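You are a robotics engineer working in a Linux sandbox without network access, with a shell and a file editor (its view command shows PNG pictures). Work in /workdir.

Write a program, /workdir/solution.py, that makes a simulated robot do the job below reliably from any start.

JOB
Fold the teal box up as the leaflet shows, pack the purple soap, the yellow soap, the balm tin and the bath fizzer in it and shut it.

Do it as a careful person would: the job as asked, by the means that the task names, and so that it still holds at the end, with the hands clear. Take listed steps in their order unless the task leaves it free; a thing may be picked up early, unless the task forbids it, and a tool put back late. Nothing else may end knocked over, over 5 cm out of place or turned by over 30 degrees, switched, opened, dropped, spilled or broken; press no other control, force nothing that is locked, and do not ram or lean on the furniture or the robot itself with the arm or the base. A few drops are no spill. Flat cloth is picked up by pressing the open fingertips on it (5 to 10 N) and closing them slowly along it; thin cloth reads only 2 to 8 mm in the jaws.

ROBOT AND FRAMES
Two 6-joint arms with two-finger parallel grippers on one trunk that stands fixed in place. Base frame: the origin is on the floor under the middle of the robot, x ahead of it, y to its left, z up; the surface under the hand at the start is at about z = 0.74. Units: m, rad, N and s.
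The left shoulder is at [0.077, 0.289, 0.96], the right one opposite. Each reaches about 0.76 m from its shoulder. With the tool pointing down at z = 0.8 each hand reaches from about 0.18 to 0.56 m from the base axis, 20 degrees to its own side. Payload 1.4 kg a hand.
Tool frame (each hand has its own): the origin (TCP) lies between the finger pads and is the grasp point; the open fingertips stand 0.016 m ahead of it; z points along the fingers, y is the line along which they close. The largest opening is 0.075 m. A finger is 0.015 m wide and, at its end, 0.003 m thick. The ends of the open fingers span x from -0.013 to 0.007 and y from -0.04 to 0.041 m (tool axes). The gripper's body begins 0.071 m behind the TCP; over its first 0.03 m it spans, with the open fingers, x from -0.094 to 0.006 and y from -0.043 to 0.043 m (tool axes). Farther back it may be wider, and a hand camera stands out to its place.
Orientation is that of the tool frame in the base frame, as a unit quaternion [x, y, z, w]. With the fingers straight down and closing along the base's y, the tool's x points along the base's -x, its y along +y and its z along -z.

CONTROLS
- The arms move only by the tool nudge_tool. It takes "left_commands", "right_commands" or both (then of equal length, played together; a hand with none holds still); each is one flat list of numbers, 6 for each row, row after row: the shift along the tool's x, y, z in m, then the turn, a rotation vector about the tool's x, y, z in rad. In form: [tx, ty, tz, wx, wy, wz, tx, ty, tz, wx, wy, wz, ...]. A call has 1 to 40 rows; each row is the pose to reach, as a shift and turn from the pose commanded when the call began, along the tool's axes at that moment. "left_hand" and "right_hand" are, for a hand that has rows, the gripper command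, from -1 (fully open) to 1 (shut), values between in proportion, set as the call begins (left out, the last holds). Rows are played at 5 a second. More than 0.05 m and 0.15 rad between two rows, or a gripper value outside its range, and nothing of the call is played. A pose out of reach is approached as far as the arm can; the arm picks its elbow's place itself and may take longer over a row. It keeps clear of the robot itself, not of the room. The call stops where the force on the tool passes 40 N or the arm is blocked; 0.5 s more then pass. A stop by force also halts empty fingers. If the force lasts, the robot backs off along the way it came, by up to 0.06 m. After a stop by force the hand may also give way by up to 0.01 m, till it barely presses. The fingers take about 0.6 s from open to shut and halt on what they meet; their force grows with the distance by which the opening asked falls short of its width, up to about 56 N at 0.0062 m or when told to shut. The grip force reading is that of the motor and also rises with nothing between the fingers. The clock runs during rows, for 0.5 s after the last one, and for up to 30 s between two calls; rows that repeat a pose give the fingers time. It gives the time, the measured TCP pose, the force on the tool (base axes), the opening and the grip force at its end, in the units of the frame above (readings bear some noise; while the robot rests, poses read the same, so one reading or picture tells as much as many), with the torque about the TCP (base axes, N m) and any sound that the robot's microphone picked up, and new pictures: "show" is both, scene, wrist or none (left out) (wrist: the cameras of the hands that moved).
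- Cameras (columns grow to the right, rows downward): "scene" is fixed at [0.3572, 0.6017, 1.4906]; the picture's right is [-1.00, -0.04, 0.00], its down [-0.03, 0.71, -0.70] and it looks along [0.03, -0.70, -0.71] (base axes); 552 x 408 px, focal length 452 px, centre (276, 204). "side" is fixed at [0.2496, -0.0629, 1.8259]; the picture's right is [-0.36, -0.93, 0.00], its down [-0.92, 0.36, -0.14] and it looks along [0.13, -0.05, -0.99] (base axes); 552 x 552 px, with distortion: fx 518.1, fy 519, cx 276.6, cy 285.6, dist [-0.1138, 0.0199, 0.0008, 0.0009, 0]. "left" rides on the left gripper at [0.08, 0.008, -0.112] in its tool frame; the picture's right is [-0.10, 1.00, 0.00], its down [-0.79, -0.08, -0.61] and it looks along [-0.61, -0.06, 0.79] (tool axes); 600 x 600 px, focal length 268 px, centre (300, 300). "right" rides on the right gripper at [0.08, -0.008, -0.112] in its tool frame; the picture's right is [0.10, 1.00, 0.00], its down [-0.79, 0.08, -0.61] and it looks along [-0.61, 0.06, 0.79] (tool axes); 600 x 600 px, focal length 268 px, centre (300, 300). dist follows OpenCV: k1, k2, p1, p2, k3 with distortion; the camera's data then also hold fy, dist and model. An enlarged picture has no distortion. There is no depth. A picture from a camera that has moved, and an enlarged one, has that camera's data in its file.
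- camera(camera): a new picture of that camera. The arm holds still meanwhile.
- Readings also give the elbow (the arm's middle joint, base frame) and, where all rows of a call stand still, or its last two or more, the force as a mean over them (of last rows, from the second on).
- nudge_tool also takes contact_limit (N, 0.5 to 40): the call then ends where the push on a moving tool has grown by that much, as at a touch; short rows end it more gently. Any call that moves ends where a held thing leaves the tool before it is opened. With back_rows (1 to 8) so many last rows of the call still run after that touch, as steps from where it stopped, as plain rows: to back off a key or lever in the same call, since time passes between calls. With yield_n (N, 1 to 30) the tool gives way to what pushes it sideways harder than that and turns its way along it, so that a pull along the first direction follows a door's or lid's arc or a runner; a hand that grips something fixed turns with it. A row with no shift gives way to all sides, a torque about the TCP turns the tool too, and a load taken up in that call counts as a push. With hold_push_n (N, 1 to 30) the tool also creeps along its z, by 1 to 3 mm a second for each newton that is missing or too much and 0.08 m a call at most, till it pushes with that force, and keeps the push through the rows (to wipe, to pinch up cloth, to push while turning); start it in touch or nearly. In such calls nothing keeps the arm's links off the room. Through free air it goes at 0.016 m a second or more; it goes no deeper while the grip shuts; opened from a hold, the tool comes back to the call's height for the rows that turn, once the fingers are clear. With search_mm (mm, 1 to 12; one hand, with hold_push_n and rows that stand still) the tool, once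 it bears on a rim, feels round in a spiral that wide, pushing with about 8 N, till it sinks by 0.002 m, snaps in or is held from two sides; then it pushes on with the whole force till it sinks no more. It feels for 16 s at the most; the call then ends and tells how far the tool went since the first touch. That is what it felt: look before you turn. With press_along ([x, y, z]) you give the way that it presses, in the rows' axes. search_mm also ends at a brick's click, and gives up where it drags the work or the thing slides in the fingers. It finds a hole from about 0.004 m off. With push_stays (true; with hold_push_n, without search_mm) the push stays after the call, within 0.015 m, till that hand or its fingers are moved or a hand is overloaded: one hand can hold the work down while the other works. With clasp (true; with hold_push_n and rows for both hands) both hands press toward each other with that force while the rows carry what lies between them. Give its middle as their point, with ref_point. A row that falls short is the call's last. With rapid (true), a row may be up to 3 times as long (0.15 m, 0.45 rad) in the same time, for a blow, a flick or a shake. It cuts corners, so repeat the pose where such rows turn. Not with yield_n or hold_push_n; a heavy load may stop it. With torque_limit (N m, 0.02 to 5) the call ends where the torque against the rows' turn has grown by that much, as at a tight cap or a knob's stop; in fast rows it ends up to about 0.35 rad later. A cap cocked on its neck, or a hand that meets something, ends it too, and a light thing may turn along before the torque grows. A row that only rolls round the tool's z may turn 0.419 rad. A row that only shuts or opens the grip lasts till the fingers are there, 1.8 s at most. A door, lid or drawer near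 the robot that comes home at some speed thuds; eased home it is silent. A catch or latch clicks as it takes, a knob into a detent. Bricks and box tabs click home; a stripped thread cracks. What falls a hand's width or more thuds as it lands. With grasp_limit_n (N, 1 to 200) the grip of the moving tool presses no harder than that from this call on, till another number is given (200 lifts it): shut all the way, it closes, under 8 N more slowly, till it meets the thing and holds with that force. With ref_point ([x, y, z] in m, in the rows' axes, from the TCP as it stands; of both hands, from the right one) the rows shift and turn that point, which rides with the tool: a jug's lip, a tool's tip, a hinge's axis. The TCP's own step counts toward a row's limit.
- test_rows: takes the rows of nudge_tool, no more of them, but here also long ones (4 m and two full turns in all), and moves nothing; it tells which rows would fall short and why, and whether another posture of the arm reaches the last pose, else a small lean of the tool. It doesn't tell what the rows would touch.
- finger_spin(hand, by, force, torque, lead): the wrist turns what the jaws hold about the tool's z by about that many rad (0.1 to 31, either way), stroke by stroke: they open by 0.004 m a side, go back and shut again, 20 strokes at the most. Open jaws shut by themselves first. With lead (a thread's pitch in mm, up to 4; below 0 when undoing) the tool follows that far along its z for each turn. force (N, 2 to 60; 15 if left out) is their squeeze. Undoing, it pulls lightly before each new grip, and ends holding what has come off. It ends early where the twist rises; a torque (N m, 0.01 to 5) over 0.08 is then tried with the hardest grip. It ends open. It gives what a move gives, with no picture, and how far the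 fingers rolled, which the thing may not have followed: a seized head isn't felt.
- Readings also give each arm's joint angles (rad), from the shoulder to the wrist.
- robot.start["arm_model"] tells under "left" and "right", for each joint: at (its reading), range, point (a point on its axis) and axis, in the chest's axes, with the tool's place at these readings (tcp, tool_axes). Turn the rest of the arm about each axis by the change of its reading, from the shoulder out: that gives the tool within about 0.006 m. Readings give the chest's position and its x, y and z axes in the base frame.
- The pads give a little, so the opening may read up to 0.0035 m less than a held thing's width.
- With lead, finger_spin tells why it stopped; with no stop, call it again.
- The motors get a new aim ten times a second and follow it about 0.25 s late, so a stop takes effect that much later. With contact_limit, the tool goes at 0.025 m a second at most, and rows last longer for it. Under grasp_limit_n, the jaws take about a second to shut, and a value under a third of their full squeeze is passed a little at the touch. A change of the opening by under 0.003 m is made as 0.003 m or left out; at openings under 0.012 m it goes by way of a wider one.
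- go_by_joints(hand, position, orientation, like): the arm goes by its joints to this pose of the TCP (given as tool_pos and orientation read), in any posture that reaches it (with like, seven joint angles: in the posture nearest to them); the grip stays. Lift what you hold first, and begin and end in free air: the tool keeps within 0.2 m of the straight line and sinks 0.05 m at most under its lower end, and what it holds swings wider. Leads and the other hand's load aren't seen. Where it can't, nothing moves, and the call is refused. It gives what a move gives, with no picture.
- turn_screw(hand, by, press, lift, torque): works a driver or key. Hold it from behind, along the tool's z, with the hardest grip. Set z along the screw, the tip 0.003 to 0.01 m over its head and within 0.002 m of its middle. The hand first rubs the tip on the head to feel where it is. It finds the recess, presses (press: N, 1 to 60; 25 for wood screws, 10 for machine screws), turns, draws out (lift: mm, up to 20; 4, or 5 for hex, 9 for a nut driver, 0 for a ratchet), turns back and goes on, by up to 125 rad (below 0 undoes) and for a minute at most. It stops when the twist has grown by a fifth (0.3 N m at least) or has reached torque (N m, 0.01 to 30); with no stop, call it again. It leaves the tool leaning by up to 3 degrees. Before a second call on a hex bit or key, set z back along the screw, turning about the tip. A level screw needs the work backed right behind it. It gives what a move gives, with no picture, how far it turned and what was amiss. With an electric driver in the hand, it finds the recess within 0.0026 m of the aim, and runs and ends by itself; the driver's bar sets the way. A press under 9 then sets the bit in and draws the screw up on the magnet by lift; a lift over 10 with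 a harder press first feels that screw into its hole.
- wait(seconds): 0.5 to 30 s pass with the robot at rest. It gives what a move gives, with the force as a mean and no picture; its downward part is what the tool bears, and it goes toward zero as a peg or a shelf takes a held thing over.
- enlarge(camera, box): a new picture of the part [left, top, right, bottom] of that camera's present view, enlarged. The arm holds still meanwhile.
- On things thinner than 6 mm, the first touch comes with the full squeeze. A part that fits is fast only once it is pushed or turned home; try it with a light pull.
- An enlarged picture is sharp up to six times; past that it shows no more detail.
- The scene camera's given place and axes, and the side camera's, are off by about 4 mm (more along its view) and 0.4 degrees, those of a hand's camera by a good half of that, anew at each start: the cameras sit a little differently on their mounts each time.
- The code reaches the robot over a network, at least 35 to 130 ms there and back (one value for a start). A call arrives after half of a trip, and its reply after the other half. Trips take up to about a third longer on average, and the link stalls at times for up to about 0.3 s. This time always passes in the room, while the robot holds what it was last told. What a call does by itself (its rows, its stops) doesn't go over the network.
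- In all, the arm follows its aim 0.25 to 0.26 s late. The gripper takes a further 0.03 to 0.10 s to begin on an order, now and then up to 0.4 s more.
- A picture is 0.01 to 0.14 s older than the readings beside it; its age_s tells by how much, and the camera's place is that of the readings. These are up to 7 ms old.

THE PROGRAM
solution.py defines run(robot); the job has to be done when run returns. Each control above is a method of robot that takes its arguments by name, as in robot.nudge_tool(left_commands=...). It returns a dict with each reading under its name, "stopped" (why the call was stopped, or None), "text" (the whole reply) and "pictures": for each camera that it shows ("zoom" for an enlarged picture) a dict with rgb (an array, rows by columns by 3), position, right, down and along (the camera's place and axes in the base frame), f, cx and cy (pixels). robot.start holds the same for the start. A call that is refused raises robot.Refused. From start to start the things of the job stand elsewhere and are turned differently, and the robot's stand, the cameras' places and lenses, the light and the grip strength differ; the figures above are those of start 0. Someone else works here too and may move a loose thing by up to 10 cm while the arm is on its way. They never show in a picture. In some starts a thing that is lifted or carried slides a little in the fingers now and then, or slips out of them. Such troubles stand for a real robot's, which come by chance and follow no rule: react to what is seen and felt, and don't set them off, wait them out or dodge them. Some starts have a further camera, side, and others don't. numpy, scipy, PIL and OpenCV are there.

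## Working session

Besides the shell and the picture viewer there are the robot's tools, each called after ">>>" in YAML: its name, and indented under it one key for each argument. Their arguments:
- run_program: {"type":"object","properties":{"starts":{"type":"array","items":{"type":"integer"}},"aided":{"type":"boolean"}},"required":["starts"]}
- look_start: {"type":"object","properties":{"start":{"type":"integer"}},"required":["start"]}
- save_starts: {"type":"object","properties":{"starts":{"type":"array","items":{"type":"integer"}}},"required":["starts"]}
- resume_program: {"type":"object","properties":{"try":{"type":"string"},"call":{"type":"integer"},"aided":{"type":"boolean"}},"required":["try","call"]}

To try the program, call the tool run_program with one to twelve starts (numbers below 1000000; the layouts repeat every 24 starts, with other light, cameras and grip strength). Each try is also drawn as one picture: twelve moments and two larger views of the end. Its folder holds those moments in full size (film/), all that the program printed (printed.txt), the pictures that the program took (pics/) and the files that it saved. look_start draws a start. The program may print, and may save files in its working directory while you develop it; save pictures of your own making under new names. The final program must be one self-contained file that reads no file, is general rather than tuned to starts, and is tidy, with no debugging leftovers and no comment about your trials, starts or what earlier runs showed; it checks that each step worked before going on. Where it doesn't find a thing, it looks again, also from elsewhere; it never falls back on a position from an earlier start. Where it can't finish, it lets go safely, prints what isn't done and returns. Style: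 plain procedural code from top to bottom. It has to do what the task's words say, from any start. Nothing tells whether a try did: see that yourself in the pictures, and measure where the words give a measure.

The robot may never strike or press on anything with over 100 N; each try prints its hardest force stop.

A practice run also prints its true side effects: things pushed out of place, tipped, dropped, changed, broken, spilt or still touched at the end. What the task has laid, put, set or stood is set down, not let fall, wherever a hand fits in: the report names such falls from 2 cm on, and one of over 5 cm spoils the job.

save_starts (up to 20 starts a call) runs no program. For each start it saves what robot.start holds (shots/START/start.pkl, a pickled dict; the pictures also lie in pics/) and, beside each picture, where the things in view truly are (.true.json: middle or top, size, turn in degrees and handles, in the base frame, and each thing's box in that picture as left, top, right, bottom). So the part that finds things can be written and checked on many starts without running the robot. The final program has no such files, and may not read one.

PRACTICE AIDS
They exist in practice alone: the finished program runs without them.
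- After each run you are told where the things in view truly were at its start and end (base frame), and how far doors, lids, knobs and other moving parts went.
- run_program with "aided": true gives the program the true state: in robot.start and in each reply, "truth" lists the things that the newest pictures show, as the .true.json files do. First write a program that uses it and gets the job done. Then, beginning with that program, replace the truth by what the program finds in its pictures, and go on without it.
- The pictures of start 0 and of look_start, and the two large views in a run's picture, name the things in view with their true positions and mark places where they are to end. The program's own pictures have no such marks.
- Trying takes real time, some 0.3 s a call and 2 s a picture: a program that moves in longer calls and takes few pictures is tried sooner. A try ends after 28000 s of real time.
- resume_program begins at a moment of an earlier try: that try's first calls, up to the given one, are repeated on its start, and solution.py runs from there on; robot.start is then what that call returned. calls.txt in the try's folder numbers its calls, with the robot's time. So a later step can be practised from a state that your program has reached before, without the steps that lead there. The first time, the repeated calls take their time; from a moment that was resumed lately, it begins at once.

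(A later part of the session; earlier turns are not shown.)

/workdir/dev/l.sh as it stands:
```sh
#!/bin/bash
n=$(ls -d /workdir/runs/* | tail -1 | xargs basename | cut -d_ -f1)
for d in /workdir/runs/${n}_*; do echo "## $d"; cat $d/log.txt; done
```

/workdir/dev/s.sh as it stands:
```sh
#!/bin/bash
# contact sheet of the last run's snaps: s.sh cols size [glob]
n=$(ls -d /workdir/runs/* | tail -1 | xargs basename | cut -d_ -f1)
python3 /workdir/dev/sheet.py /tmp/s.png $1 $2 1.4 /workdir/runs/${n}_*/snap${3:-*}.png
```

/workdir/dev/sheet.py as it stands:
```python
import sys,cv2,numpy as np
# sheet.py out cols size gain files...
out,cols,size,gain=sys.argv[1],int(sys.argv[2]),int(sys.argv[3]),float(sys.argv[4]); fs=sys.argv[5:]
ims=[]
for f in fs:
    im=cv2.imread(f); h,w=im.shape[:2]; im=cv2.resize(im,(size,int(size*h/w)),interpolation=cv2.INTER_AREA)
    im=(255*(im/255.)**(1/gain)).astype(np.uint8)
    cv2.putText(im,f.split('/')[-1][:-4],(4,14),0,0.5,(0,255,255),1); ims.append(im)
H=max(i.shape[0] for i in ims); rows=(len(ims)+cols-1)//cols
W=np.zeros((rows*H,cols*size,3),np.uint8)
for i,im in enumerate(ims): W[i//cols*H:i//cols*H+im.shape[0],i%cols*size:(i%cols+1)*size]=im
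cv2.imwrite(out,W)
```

>>> resume_program:
  try: "021_start8"
  call: 31
  aided: true

```text
start 8: the program ran to its end; ended at 55 s after 25 calls; force stops 0; side effects: gift box is still touched; picture: runs/022_start8/film.png
truly, at the start (base frame, m): teal box middle [0.383, 0.05, 0.741], turned -90.0 degrees; purple soap middle [0.28, 0.381, 0.751], turned 131.0 degrees; teal box inside top [0.385, 0.05, 0.743], turned -90.0 degrees; yellow soap middle [0.314, -0.124, 0.751], turned 79.0 degrees; balm tin middle [0.337, 0.262, 0.75], turned 87.0 degrees; bath fizzer middle [0.252, -0.205, 0.752], turned 98.0 degrees; teal box right front ear middle [0.283, -0.063, 0.741], turned to -0.0 degrees (shut 90.0, open 0.0); teal box right side middle [0.383, -0.063, 0.741], turned to 0.0 degrees (shut 90.0, open 0.0); teal box left front ear middle [0.283, 0.163, 0.741], turned to -0.0 degrees (shut 90.0, open 0.0); teal box left side middle [0.383, 0.163, 0.741], turned to 0.0 degrees (shut 90.0, open 0.0); teal box front wall middle [0.285, 0.05, 0.741], turned to -0.0 degrees (shut 90.0, open 0.0); teal box wall top middle [0.26, 0.05, 0.741], turned to -0.0 degrees (shut 90.0, open 0.0); teal box inner wall middle [0.236, 0.05, 0.741], turned to 0.0 degrees (shut 90.0, open 0.0); teal box right back ear middle [0.481, -0.063, 0.741], turned to 0.0 degrees (shut 90.0, open 0.0); teal box left back ear middle [0.481, 0.163, 0.741], turned to 0.0 degrees (shut 90.0, open 0.0); teal box back wall middle [0.482, 0.05, 0.741], turned to -0.0 degrees (shut 90.0, open 0.0)
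truly, at the end (base frame, m): teal box middle [0.409, 0.061, 0.741], turned -92.0 degrees; purple soap middle [0.28, 0.381, 0.751], turned 131.0 degrees; teal box inside top [0.41, 0.061, 0.743], turned -92.0 degrees; yellow soap middle [0.314, -0.124, 0.751], turned 79.0 degrees; balm tin middle [0.337, 0.262, 0.75], turned 87.0 degrees; bath fizzer middle [0.252, -0.205, 0.752], turned 98.0 degrees; teal box right side middle [0.404, -0.052, 0.742], turned to 0.0 degrees (shut 90.0, open 0.0); teal box left side middle [0.413, 0.174, 0.743], turned to 3.7 degrees (shut 90.0, open 0.0); teal box right front ear middle [0.304, -0.048, 0.742], turned to 0.0 degrees (shut 90.0, open 0.0); teal box front wall middle [0.31, 0.065, 0.742], turned to 0.0 degrees (shut 90.0, open 0.0); teal box right back ear middle [0.502, -0.055, 0.742], turned to 0.0 degrees (shut 90.0, open 0.0); teal box back wall middle [0.507, 0.057, 0.741], turned to 0.0 degrees (shut 90.0, open 0.0); teal box wall top middle [0.285, 0.066, 0.742], turned to -0.0 degrees (shut 90.0, open 0.0); teal box left front ear middle [0.313, 0.178, 0.743], turned to 0.0 degrees (shut 90.0, open 0.0); teal box left back ear middle [0.51, 0.17, 0.743], turned to 0.0 degrees (shut 90.0, open 0.0); teal box inner wall middle [0.261, 0.067, 0.742], turned to -0.0 degrees (shut 90.0, open 0.0)
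truly, parts that move: teal box right front ear turns from 90 (shut) to 0 (open) degrees: -0 at the start, -0 to -0 on the way, 0 at the end; teal box right side turns from 90 (shut) to 0 (open) degrees: 0 at the start, 0 to 0 on the way, 0 at the end; teal box left front ear turns from 90 (shut) to 0 (open) degrees: -0 at the start, -0 to -0 on the way, 0 at the end; teal box left side turns from 90 (shut) to 0 (open) degrees: 0 at the start, 0 to 19.8 on the way, 3.7 at the end; teal box front wall turns from 90 (shut) to 0 (open) degrees: -0 at the start, -0 to -0 on the way, 0 at the end; teal box wall top turns from 90 (shut) to 0 (open) degrees: -0 at the start, -0 to -0 on the way, -0 at the end; teal box inner wall turns from 90 (shut) to 0 (open) degrees: 0 at the start, 0 to 0 on the way, -0 at the end; teal box right back ear turns from 90 (shut) to 0 (open) degrees: 0 at the start, 0 to 0 on the way, 0 at the end
```

```bash
cd /workdir/dev; ./l.sh; ./s.sh 4 300
```

```text
## /workdir/runs/022_start8
49 0 r 33.8 a -2.8 [ -0.9 -16.8   1.6] ls=0.0 box=[0.408, 0.061, 0.741] 0.042
50 6 r 33.6 a 5.9 [ -0.7 -16.9   1.8] ls=8.7 box=[0.408, 0.061, 0.741] 0.042
52 12 r 34.0 a 14.4 [ -0.6 -17.    2. ] ls=13.4 box=[0.408, 0.061, 0.741] 0.041
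53 14 r 33.8 a 18.0 [ -0.5 -16.9   1.9] ls=17.8 box=[0.409, 0.061, 0.741] 0.041
55 15 r 60.2 a 148.5 [1.  0.3 2.6] ls=3.7 box=[0.409, 0.061, 0.741] 0.04
```

View /tmp/s.png

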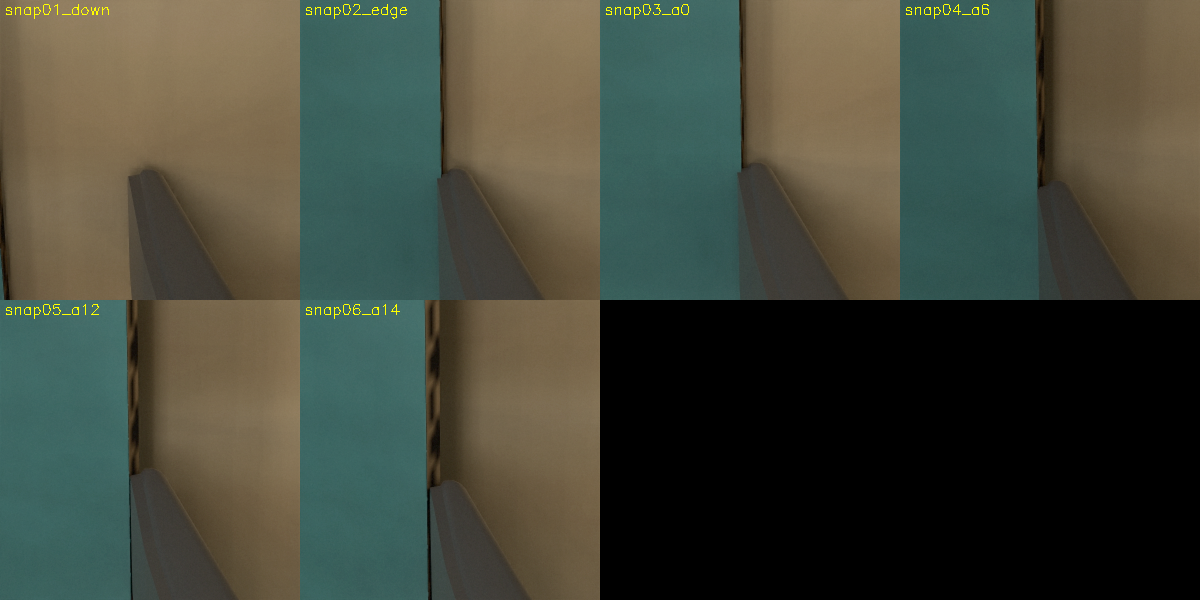

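```bash
cd /workdir; ls; ls dev src runs; wc -l src/*; cat src/a_arm.py
```

```text
__pycache__
dev
pics
runs
shots
solution.py
src
start0
dev:
b.sh
cal.pkl
e1.py
e10.py
e2.py
e3.py
e4.py
e5.py
e6.py
e7.py
e8.py
e9.py
harness.py
l.sh
lib0.py
m.sh
main.py
s.sh
sheet.py
t1.py
t2.py
t3.py
t4.py
t5.py
t6.py
t7.py
t8.py
vis0.py

runs:
002_start0
003_start8
004_start8
005_start8
006_start8
007_start8
008_start8
009_start8
010_start8
011_start8
012_start8
013_start8
014_start8
015_start8
016_start8
017_start0
017_start3
017_start5
017_start8
018_start8
019_start8
020_start8
021_start8
022_start8

src:
a_arm.py
b_see.py
c_fold.py
  240 src/a_arm.py
  300 src/b_see.py
  204 src/c_fold.py
  744 total
"""Fold the teal mailer box as its leaflet shows, pack the four things in it and shut it."""
from types import SimpleNamespace

import cv2
import numpy as np
from scipy.spatial.transform import Rotation

S = SimpleNamespace()  # what is known of the robot, the box and the things to pack
HANDS = ('left', 'right')
SIGN = {'left': 1, 'right': -1}
OTHER = {'left': 'right', 'right': 'left'}
TABLE = 0.74


class Failed(Exception):
    """A step could not be done."""


# ---------------------------------------------------------------- poses

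def pose(R, p):
    M = np.eye(4)
    M[:3, :3], M[:3, 3] = R, p
    return M


def turn(v):
    return Rotation.from_rotvec(v).as_matrix()


def rotvec(R):
    return Rotation.from_matrix(R).as_rotvec()


def Rx(deg):
    return turn([np.radians(deg), 0, 0])


def Ry(deg):
    return turn([0, np.radians(deg), 0])


def Rz(deg):
    return turn([0, 0, np.radians(deg)])


def apply(M, p):
    return np.asarray(p, float) @ M[:3, :3].T + M[:3, 3]


def between(A, B, t):
    R = A[:3, :3] @ turn(t * rotvec(A[:3, :3].T @ B[:3, :3]))
    return pose(R, A[:3, 3] + t * (B[:3, 3] - A[:3, 3]))


def shifted(M, d):
    return pose(M[:3, :3], M[:3, 3] + d)


def cos_sin(deg):
    return np.cos(np.radians(deg)), np.sin(np.radians(deg))


DOWN = np.diag([-1.0, 1.0, -1.0])
TIP = np.array([0.0, 0.0, 0.016])  # between the fingertips, in the tool frame


# ---------------------------------------------------------------- arms

UPPER, FORE, BEND, WRIST = 0.264, 0.25224, 0.24017, 0.074
FLANGE = np.array([0.044, 0.0, 0.1663])
JOINT_LOW = np.array([-2.583, -1.536, 0.035, -1.536, 0.035, -2.059])
JOINT_HIGH = np.array([3.019, 2.059, 3.054, 1.536, 3.107, 2.059])
STIFFNESS = np.array([75.0, 75.0, 75.0, 11.0, 11.0, 10.0])  # N m / rad
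DRAG = np.radians([0.33, 0.70, 0.62, 0.45, 0.38, 0.52])  # how far friction leaves a joint behind its aim
PLAY = np.radians([0.18, 0.05, 0.0, 0.08, 0.08, 0.09])  # how far a link stays behind its motor


def fk(h, q):
    s = SIGN[h]
    A = turn([0, 0, -s * q[0]])
    angles = np.array([q[1], q[1] + q[2] - BEND, q[1] + q[2] + q[3]])
    links = np.array([UPPER, FORE, WRIST])
    R = A @ turn([0, angles[2], 0]) @ turn([-s * (q[4] - np.pi / 2), 0, 0]) @ turn([0, 0, -s * q[5]])
    return pose(R, A @ [0.02 + links @ np.sin(angles), 0, links @ np.cos(angles)] + [0.06, 0.3 * s, 0.96] + R @ FLANGE)


def ik(h, M):
    s = SIGN[h]
    p = apply(M, -FLANGE) - [0.06, 0.3 * s, 0.96]
    yaw = np.arctan2(p[1], p[0])
    R = turn([0, 0, -yaw]) @ M[:3, :3]
    pitch = np.arctan2(R[0, 2], R[2, 2]) % (2 * np.pi)
    lean = np.arcsin(np.clip(R[1, 2], -1, 1))
    u, w = np.hypot(p[0], p[1]) - 0.02 - WRIST * np.sin(pitch), p[2] - WRIST * np.cos(pitch)
    elbow = np.arccos(np.clip((u * u + w * w - UPPER ** 2 - FORE ** 2) / (2 * UPPER * FORE), -1, 1))
    shoulder = np.arctan2(u, w) - np.arctan2(FORE * np.sin(elbow), UPPER + FORE * np.cos(elbow))
    x = (turn([0, pitch, 0]) @ turn([-lean, 0, 0])).T @ R[:, 0]
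    return np.array([-s * yaw, shoulder, elbow + BEND, pitch - shoulder - elbow - BEND,
                     np.pi / 2 + s * lean, -s * np.arctan2(x[1], x[0])])


def reach_margin(h, M):
    """Degrees left to the nearest joint limit or to the stretched arm."""
    q = ik(h, M)
    return np.degrees(min((q - JOINT_LOW).min(), (JOINT_HIGH - q).min(), q[2] - BEND - 0.2))


def jacobian(h, q, point):
    here = apply(fk(h, q), point)
    return np.array([(apply(fk(h, q + d), point) - here) / 1e-5 for d in 1e-5 * np.eye(6)]).T


def reading(h):
    return pose(Rotation.from_quat(S.reply[h + '_orientation']).as_matrix(), S.reply[h + '_tool_pos'])


def link_joints(h):
    return ik(h, reading(h)) - PLAY * S.way[h]


def true_pose(h, q, calibration):
    return shifted(fk(h, q + calibration[:6]), calibration[6:9])


def where(h):
    return true_pose(h, link_joints(h), S.calibration[h])


def joints_for(h, M):
    return ik(h, shifted(M, -S.calibration[h][6:9])) - S.calibration[h][:6]


def aimed(h):
    return true_pose(h, S.aim[h], S.calibration[h])


def pressing(h, M, force, point=TIP):
    """The pose to aim at so that the soft arm, held up at M, presses with this force."""
    q = ik(h, M)
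    return fk(h, q + jacobian(h, q, point).T @ np.asarray(force, float) / STIFFNESS)


def felt(h, point=TIP):
    """The force that the hand exerts, from how far the joints are from their aim."""
    q = link_joints(h)
    weight = 1 / np.array([0.5, 1, 1, 0.12, 0.12, 0.1])
    torque = STIFFNESS * (S.aim[h] - q)
    return np.linalg.lstsq(jacobian(h, q, point).T * weight[:, None], torque * weight, rcond=None)[0]


def take_stock(h):
    S.command[h] = reading(h)
    S.aim[h] = ik(h, S.command[h])
    S.way[h] = np.zeros(6)


def begin(robot):
    S.robot, S.reply, S.sounds = robot, robot.start, []
    S.command, S.aim, S.way = {}, {}, {}
    S.calibration = {h: np.zeros(15) for h in HANDS}
    for h in HANDS:
        take_stock(h)


def note(reply):
    S.reply = reply
    S.sounds += [line for line in reply['text'].lower().split('\n') if 'click' in line]


def play_rows(rows, gap, options):
    """Play rows of joint angles, leading each joint by its friction. False if they were cut short."""
    count = len(next(iter(rows.values())))
    done = 0
    while done < count:
        call, ends = dict(options), {}
        part = {h: rows[h][done:done + 40] for h in rows}
        for h in rows:
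            q, way, numbers = S.aim[h], S.way[h], []
            for row in part[h]:
                way = np.clip(way + np.clip(3 * (row - q) / DRAG, -1, 1), -1, 1)
                q, M = row, fk(h, row + way * (DRAG + PLAY))
                step = np.linalg.inv(S.command[h]) @ M
                numbers += [*step[:3, 3], *rotvec(step[:3, :3])]
            call[h + '_commands'] = [float(x) for x in numbers]
            ends[h] = q, way, M
            if h in gap:
                call[h + '_hand'] = float(np.clip(1 - 2 * gap[h] / 0.075, -1, 1))
        note(S.robot.nudge_tool(**call))
        for h in rows:
            S.aim[h], S.way[h], S.command[h] = ends[h]
        if S.reply['stopped'] or 'out of reach' in S.reply['text']:
            for h in rows:
                take_stock(h)
            return False
        done += 40
    return True


def move(paths, gap=None, step=0.03, by_joints=False, linger=0, **options):
    """Take the hands through their poses together, at `step` metres a row; `gap` sets the jaws."""
    gap = gap or {}
    paths = {h: p if isinstance(p, list) else [p] for h, p in paths.items()}
    paths.update({h: [aimed(h)] for h in gap if h not in paths})
    rows = {h: [] for h in paths}
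    last = {h: aimed(h) for h in paths}
    for i in range(max(len(p) for p in paths.values())):
        goal = {h: p[min(i, len(p) - 1)] for h, p in paths.items()}
        count = 1
        for h in paths:
            d = np.linalg.inv(last[h]) @ goal[h]
            size = max(np.linalg.norm(d[:3, 3]), np.linalg.norm(rotvec(d[:3, :3])) * 0.3)
            count = max(count, int(np.ceil(size * (1.25 if by_joints else 1) / step - 1e-6)))
        for h in paths:
            a, b = joints_for(h, last[h]), joints_for(h, goal[h])
            for t in np.arange(1, count + 1) / count:
                rows[h].append(a + t * (b - a) if by_joints else joints_for(h, between(last[h], goal[h], t)))
        last = goal
    return play_rows({h: r + r[-1:] * linger for h, r in rows.items()}, gap, options)


def settle(goals, within=0.0015):
    """Bring hands that are in free air right to their poses."""
    for _ in range(2):
        off = [h for h, M in goals.items() if np.linalg.norm(apply(where(h), TIP) - apply(M, TIP)) > within]
        if not off:
            return
        rows = {}
        for h in off:
            error = joints_for(h, goals[h]) - link_joints(h)
            rows[h] = [S.aim[h] + np.where(error * S.way[h] > 0, error, 0.5 * error)] * 2
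        play_rows(rows, {}, {})


def pause(seconds):
    note(S.robot.wait(seconds=seconds))


def jaws(h):
    return S.reply[h + '_grip_width']
```

```bash
cd /workdir; cat src/b_see.py
```

```text
# ---------------------------------------------------------------- the box as a model
# Box frame: origin in the middle of the base, on the card's middle plane; x toward the lid, y to the left.

HALF = 0.00135  # half the card's thickness


def mirrored(points):
    return points + [(x, -y) for x, y in points[::-1]]


def panel(parent, point, axis, corners):
    """A panel of the flat blank (given in mm) with points along the edges of both its faces."""
    p = np.array(corners) / 1000
    if np.sum(p[:, 0] * np.roll(p[:, 1], -1) - p[:, 1] * np.roll(p[:, 0], -1)) < 0:
        p = p[::-1]
    rim, along = [], []
    for a, b in zip(p, np.roll(p, -1, 0)):
        length = np.linalg.norm(b - a)
        count = max(1, round(length / 0.005))
        for z in (HALF, -HALF):
            rim += [[*(a + (b - a) * (i + 0.5) / count), z] for i in range(count)]
            along += [[*((b - a) / length), 0]] * count
    grid = np.mgrid[-0.17:0.3:0.014, -0.133:0.135:0.014].reshape(2, -1).T
    face = [[*g, 0] for g in grid if cv2.pointPolygonTest(np.float32(p * 1000), tuple(g * 1000), False) > 0]
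    return SimpleNamespace(parent=parent, point=np.array([*point, 0]) / 1000, axis=np.array([*axis, 0.0]),
                           corners=p, rim=np.array(rim), along=np.array(along), face=np.array(face).reshape(-1, 3))


def blank():
    panels = {
        'base': panel(None, (0, 0), (1, 0), mirrored([(-76.5, 91.5), (76.5, 91.5)])),
        'front': panel('base', (-76.5, 0), (0, 1), mirrored([(-119.5, 92.5), (-76.5, 92.5)])),
        'top': panel('front', (-119.5, 0), (0, 1), mirrored([(-126.5, 92.5), (-119.5, 92.5)])),
        'inner': panel('top', (-126.5, 0), (0, 1), mirrored(
            [(-167.5, 33), (-170.3, 33), (-170.3, 67), (-167.5, 67), (-167.5, 85.5), (-126.5, 88.5)])),
        'back': panel('base', (76.5, 0), (0, -1), mirrored([(76.5, 91.5), (120.5, 91.5)])),
        'lid': panel('back', (120.5, 0), (0, -1), mirrored([(120.5, 88), (263.5, 88)])),
        'tuck': panel('lid', (263.5, 0), (0, -1), mirrored([(263.5, 82), (298.6, 70.5)]))}
    wall = [(-74.4, 91.5), (74.4, 91.5), (74.4, 134.4), (-74.4, 134.4)]
    ear = [(73.3, 95), (124, 95), (124, 123), (105, 132.8), (73.3, 132.8)]
    wing = [(126.5, 88), (127.5, 94), (132, 101), (142.5, 109), (164, 122), (243.6, 122), (257, 88)]
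    for h, s in SIGN.items():
        panels[h + ' side'] = panel('base', (0, 91.5 * s), (s, 0), [(x, s * y) for x, y in wall])
        panels[h + ' front ear'] = panel(h + ' side', (-73.3, 0), (0, 1), [(-x, s * y) for x, y in ear])
        panels[h + ' back ear'] = panel(h + ' side', (73.3, 0), (0, -1), [(x, s * y) for x, y in ear])
        panels[h + ' wing'] = panel('lid', (0, 88 * s), (s, 0), [(x, s * y) for x, y in wing])
    return panels


PANELS = blank()


def box_frame(place=None):
    x, y, yaw = S.place if place is None else place
    return pose(turn([0, 0, yaw]), [x, y, TABLE + HALF])


def panel_poses(place, folds):
    poses = {'base': box_frame(place)}
    for name, p in PANELS.items():
        if p.parent:
            R = turn(p.axis * np.radians(folds.get(name, 0)))
            poses[name] = poses[p.parent] @ pose(R, p.point - R @ p.point)
    return poses


# ---------------------------------------------------------------- pictures

def make_view(h, picture):
    """A hand camera's picture, colour-balanced on the card and sorted into card, background and the rest."""
    rgb = cv2.GaussianBlur(picture['rgb'].astype(np.float32), (0, 0), 0.7)
    total = rgb.sum(2) + 12
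    card = ((rgb[..., 1] - rgb[..., 0]) / total > 0.12) & ((rgb[..., 2] - rgb[..., 0]) / total > 0.08)
    if h not in S.balance and card.sum() > 3000:
        S.balance[h] = np.float32([40, 80, 74] / np.median(rgb[card], 0))
    rgb *= S.balance.get(h, 1)
    red, green, blue = cv2.split(rgb)
    total = red + green + blue + 12
    teal = np.minimum(green - red, 1.3 * (blue - red)) / total
    clear = (teal < 0.03) & ((((red - blue) / total > 0.125) & (total > 100)) | (total > 260))
    given = pose(np.c_[picture['right'], picture['down'], picture['along']], picture['position'])
    return SimpleNamespace(hand=h, rgb=rgb, red=red, teal=teal, clear=np.float32(clear),
                           vote=np.float32(teal > 0.1) - clear, f=picture['f'],
                           centre=np.array([picture['cx'], picture['cy']]), q=link_joints(h),
                           mount=np.linalg.inv(reading(h)) @ given, error=np.zeros(6))


def take_views(hands=HANDS):
    return [make_view(h, S.robot.camera(camera=h)['pictures'][h]) for h in hands]


def camera_pose(view, calibration=None):
    c = S.calibration[view.hand] if calibration is None else calibration
    return nudged(true_pose(view.hand, view.q, c) @ pose(turn(c[12:]), c[9:12]) @ view.mount, view.error)


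def nudged(C, e):
    return pose(turn(e[3:]) @ C[:3, :3], C[:3, 3] + e[:3])


def project(view, C, points):
    d = (points - C[:3, 3]) @ C[:3, :3]
    return d[..., :2] / np.maximum(d[..., 2:], 0.001) * view.f + view.centre


def lookup(image, uv):
    u, v = np.float32(uv[..., 0] - 0.5), np.float32(uv[..., 1] - 0.5)
    return cv2.remap(image, u, v, cv2.INTER_LINEAR, borderMode=cv2.BORDER_CONSTANT)


def in_front(corners, near=0.02):
    """The part of a polygon, in camera axes, that lies in front of the camera."""
    if corners[:, 2].min() >= near:
        return corners
    kept = []
    for a, b in zip(corners, np.roll(corners, -1, 0)):
        if a[2] >= near:
            kept.append(a)
        if (a[2] >= near) != (b[2] >= near):
            kept.append(a + (b - a) * (near - a[2]) / (b[2] - a[2]))
    return np.array(kept)


def silhouette(view, C, poses):
    mask = np.zeros(view.red.shape, np.uint8)
    inverse = np.linalg.inv(C)
    for name, M in poses.items():
        A = inverse @ M
        for z in (HALF, -HALF):
            d = in_front(PANELS[name].corners @ A[:3, :2].T + z * A[:3, 2] + A[:3, 3])
            if len(d) > 2:
                uv = d[:, :2] / d[:, 2:] * view.f + view.centre - 0.5
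                cv2.fillPoly(mask, [np.int32(np.round(uv * 16))], 1, shift=4)
    return mask


def find_edges(view, C, poses, reach):
    """For points on the model's outline: their panel, their place on it, the edge seen near by, its normal."""
    names = list(poses)
    which = np.concatenate([[i] * len(PANELS[n].rim) for i, n in enumerate(names)])
    local = np.concatenate([PANELS[n].rim for n in names])
    points = np.concatenate([apply(poses[n], PANELS[n].rim) for n in names])
    twins = np.concatenate([apply(poses[n], PANELS[n].rim * [1, 1, -1]) for n in names])
    along = np.concatenate([PANELS[n].along @ poses[n][:3, :3].T for n in names])
    uv = project(view, C, points)
    t = project(view, C, points + 0.001 * along) - uv
    normal = np.c_[t[:, 1], -t[:, 0]] / (np.linalg.norm(t, axis=1, keepdims=True) + 1e-12)
    mask = silhouette(view, C, poses)
    size = np.array(mask.shape[::-1])

    def covered(distance):
        q = np.clip(uv + distance * normal, 0, size - 1).astype(int)
        return mask[q[:, 1], q[:, 0]] > 0

    normal[covered(2) & ~covered(-2)] *= -1
    keep = covered(-2) & ~covered(2) & ~covered(5) & ~covered(8) & (uv > 4).all(1) & (uv < size - 4).all(1)
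    keep &= ((points - C[:3, 3]) @ C[:3, 2] > 0.03) & (((project(view, C, twins) - uv) * normal).sum(1) <= 0)
    which, local, uv, normal = which[keep], local[keep], uv[keep], normal[keep]
    if not keep.any():
        return which, local, uv, normal
    s = np.arange(-reach - 9, reach + 5)
    line = uv[:, None] + s[None, :, None] * normal[:, None]
    teal, clear, red = (lookup(image, line) for image in (view.teal, view.clear, view.red))
    k = np.arange(9, len(s) - 4)
    good = (np.max([teal[:, k - d] for d in (2, 3, 5, 7, 9)], 0) > 0.1) & (clear[:, k - 3] < 0.5)
    good &= (clear[:, k + 3] > 0.5) & (clear[:, k + 4] > 0.5)
    rise = np.pad(red[:, 2:] - red[:, :-2], ((0, 0), (1, 1)))
    score = good * rise[:, k] * np.exp(-0.5 * (s[k] / (reach + 1)) ** 2)
    row, best = np.arange(len(uv)), k[score.argmax(1)]
    a, b, c = rise[row, best - 1], rise[row, best], rise[row, best + 1]
    offset = s[best] + np.clip(0.5 * (a - c) / np.minimum(a - 2 * b + c, -1e-3), -1, 1)
    found = score.max(1) > 5
    return which[found], local[found], (uv + offset[:, None] * normal)[found], normal[found]


def pose_stack(state, hinges):
    folds = {**S.folds, **dict(zip(hinges, np.degrees(state[3:])))}
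    return panel_poses(state[:3], folds)


def fit(views, hinges=(), spread=(0.01, 0.01, 0.06), calibrate=None, reaches=(20, 14, 9, 6, 4, 3)):
    """Fit the box's place, the given hinges and, if a prior is given, the arms' calibration to the outline."""
    n = 3 + len(hinges)
    x = np.concatenate([S.place, np.radians([S.folds[k] for k in hinges]), *S.calibration.values(),
                        np.zeros(6 * len(views))])
    sigma = np.concatenate([spread, np.full(len(hinges), 0.15), *[calibrate or [1e-7] * 15] * 2,
                            ([0.0012] * 3 + [0.004] * 3) * len(views)])
    start = x.copy()
    for view in views:
        view.error = np.zeros(6)
    for reach in reaches:
        poses = pose_stack(x[:n], hinges)
        edges = [find_edges(view, camera_pose(view), poses, reach) for view in views]
        for _ in range(2):
            stacks = [np.array(list(pose_stack(x[:n] + d, hinges).values())) for d in [0, *1e-5 * np.eye(n)]]
            H, g = np.diag(sigma ** -2.0), (x - start) / sigma ** 2
            for i, (view, (which, local, uv, normal)) in enumerate(zip(views, edges)):
                C = camera_pose(view)
                points = [np.einsum('nij,nj->ni', A[which, :3, :3], local) + A[which, :3, 3] for A in stacks]
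                cameras = [nudged(C, d) for d in 1e-5 * np.eye(6)]
                columns = [*range(n), *range(n + 30 + 6 * i, n + 36 + 6 * i)]
                if calibrate:
                    cameras += [camera_pose(view, S.calibration[view.hand] + d) for d in 1e-5 * np.eye(15)]
                    columns += list(n + 15 * HANDS.index(view.hand) + np.arange(15))
                seen = [project(view, C, p) for p in points] + [project(view, D, points[0]) for D in cameras]
                misses = ((np.array(seen) - uv) * normal).sum(2)
                J, scale = (misses[1:] - misses[0]).T / 1e-5, max(0.7, reach / 4)
                weight = 1 / (scale ** 2 + misses[0] ** 2)
                H[np.ix_(columns, columns)] += J.T @ (J * weight[:, None])
                g[columns] += J.T @ (weight * misses[0])
                view.matches = int(np.sum(np.abs(misses[0]) < 1))
            x = x - np.linalg.solve(H, g)
            S.calibration = {h: x[n + 15 * i:n + 15 * i + 15] for i, h in enumerate(HANDS)}
            for i, view in enumerate(views):
                view.error = x[n + 30 + 6 * i:n + 36 + 6 * i]
    S.place = x[:3]
    S.folds.update(zip(hinges, np.degrees(x[3:n])))


def agreement(views):
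    """The share of the model's silhouette, as far as it isn't hidden, in which card is seen."""
    poses = panel_poses(S.place, S.folds)
    votes = np.concatenate([v.vote[silhouette(v, camera_pose(v), poses) > 0] for v in views])
    return np.sum(votes > 0) / (np.sum(votes != 0) + 1)


def search_place(views, reach, swing):
    """Coarse search for the box's place round the one last known."""
    poses = panel_poses((0, 0, 0), S.folds)
    points = np.concatenate([apply(poses[n], PANELS[n].face) for n in PANELS])
    for step in (0.02, 0.006):
        shifts = np.mgrid[-reach:reach + 1e-6:step, -reach:reach + 1e-6:step].reshape(2, -1).T + S.place[:2]
        best = []
        for yaw in S.place[2] + np.arange(-swing, swing + 1e-6, 5 * step):
            trial = points @ turn([0, 0, yaw]).T + np.c_[shifts, np.zeros(len(shifts))][:, None]
            score = sum(lookup(v.vote, project(v, camera_pose(v), trial)).sum(1) for v in views)
            best.append((score.max(), *shifts[score.argmax()], yaw))
        S.place = np.array(max(best)[1:])
        reach, swing = 0.024, 0.12


def search_folds(views, hinges):
    """Coarse search for the angles of these hinges, leaning to the expected ones."""
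    expected = dict(S.folds)
    cameras = [camera_pose(v) for v in views]

    def score(name, angle):
        poses = panel_poses(S.place, {**S.folds, name: angle})
        seen = sum(np.sum(v.vote[silhouette(v, C, poses) > 0]) for v, C in zip(views, cameras))
        return seen - 1.5 * abs(angle - expected[name])

    for name in list(hinges) * min(2, len(hinges)):
        S.folds[name] = max([expected[name], *range(0, 121, 6)], key=lambda angle: score(name, angle))


def locate(views, hinges=()):
    """Update the box's place and these hinges from the views; False if the model doesn't match them."""
    place, folds = S.place, dict(S.folds)
    for reach, swing in ((0, 0), (0.06, 0.3), (0.16, 0.8)):
        S.place, S.folds = place, dict(folds)
        if reach:
            search_place(views, reach, swing)
        fit(views, reaches=(20, 14, 9))
        search_folds(views, hinges)
        fit(views, hinges, reaches=(14, 9, 6, 4, 3))
        if agreement(views) > 0.96 and sum(v.matches for v in views) > 60:
            return True
    S.place, S.folds = place, folds
    return False


def mount_error(views):
    """How far the camera is from its given place on the hand, judged by where it shows the open fingertips."""
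    view = views[0]
    finger = np.mean([v.vote != 0 for v in views], 0) < 0.4
    tips = []
    for u, v in project(view, view.mount, np.array([[0.006, 0.039, 0.016], [0.006, -0.039, 0.016]])).astype(int):
        rows, columns = np.nonzero(finger[v - 12:v + 25, u - 15:u + 15])
        if len(rows) < 60:
            return np.zeros(3)
        tips.append([u - 14.5 + np.average(columns, weights=np.clip(rows[30] + 1 - rows, 0, None)),
                     v - 11.5 + rows[:30].mean()])
    rays = np.c_[(tips - view.centre) / view.f, [1, 1]] @ view.mount[:3, :3].T
    rays /= rays[:, 2:]
    seen = view.mount[:3, 3] + rays.mean(0) * 0.078 / (rays[0, 1] - rays[1, 1])
    return np.clip([0.0046, -0.0002, 0.0113] - seen, -0.007, 0.007)


def calibrate(views):
    """Find the flat blank and, with it as the target, each arm's joint, base and camera errors."""
    S.place, S.folds = np.array([0.4, 0.0, 0.0]), {name: 0.0 for name in PANELS}
    S.calibration = {h: np.zeros(15) for h in HANDS}
    for h in HANDS:
        S.calibration[h][9:12] = mount_error([v for v in views if v.hand == h])
    search_place(views[:4], 0.2, 1.2)
    prior = [0.03] * 6 + [0.006] * 3 + [0.001] * 3 + [0.004] * 3
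    fit(views, spread=(0.03, 0.03, 0.2), calibrate=prior, reaches=(45, 35, 25, 18, 12, 8, 5, 4, 3))
    return all(agreement([v]) > 0.9 for v in views) and np.median([v.matches for v in views]) > 60
```

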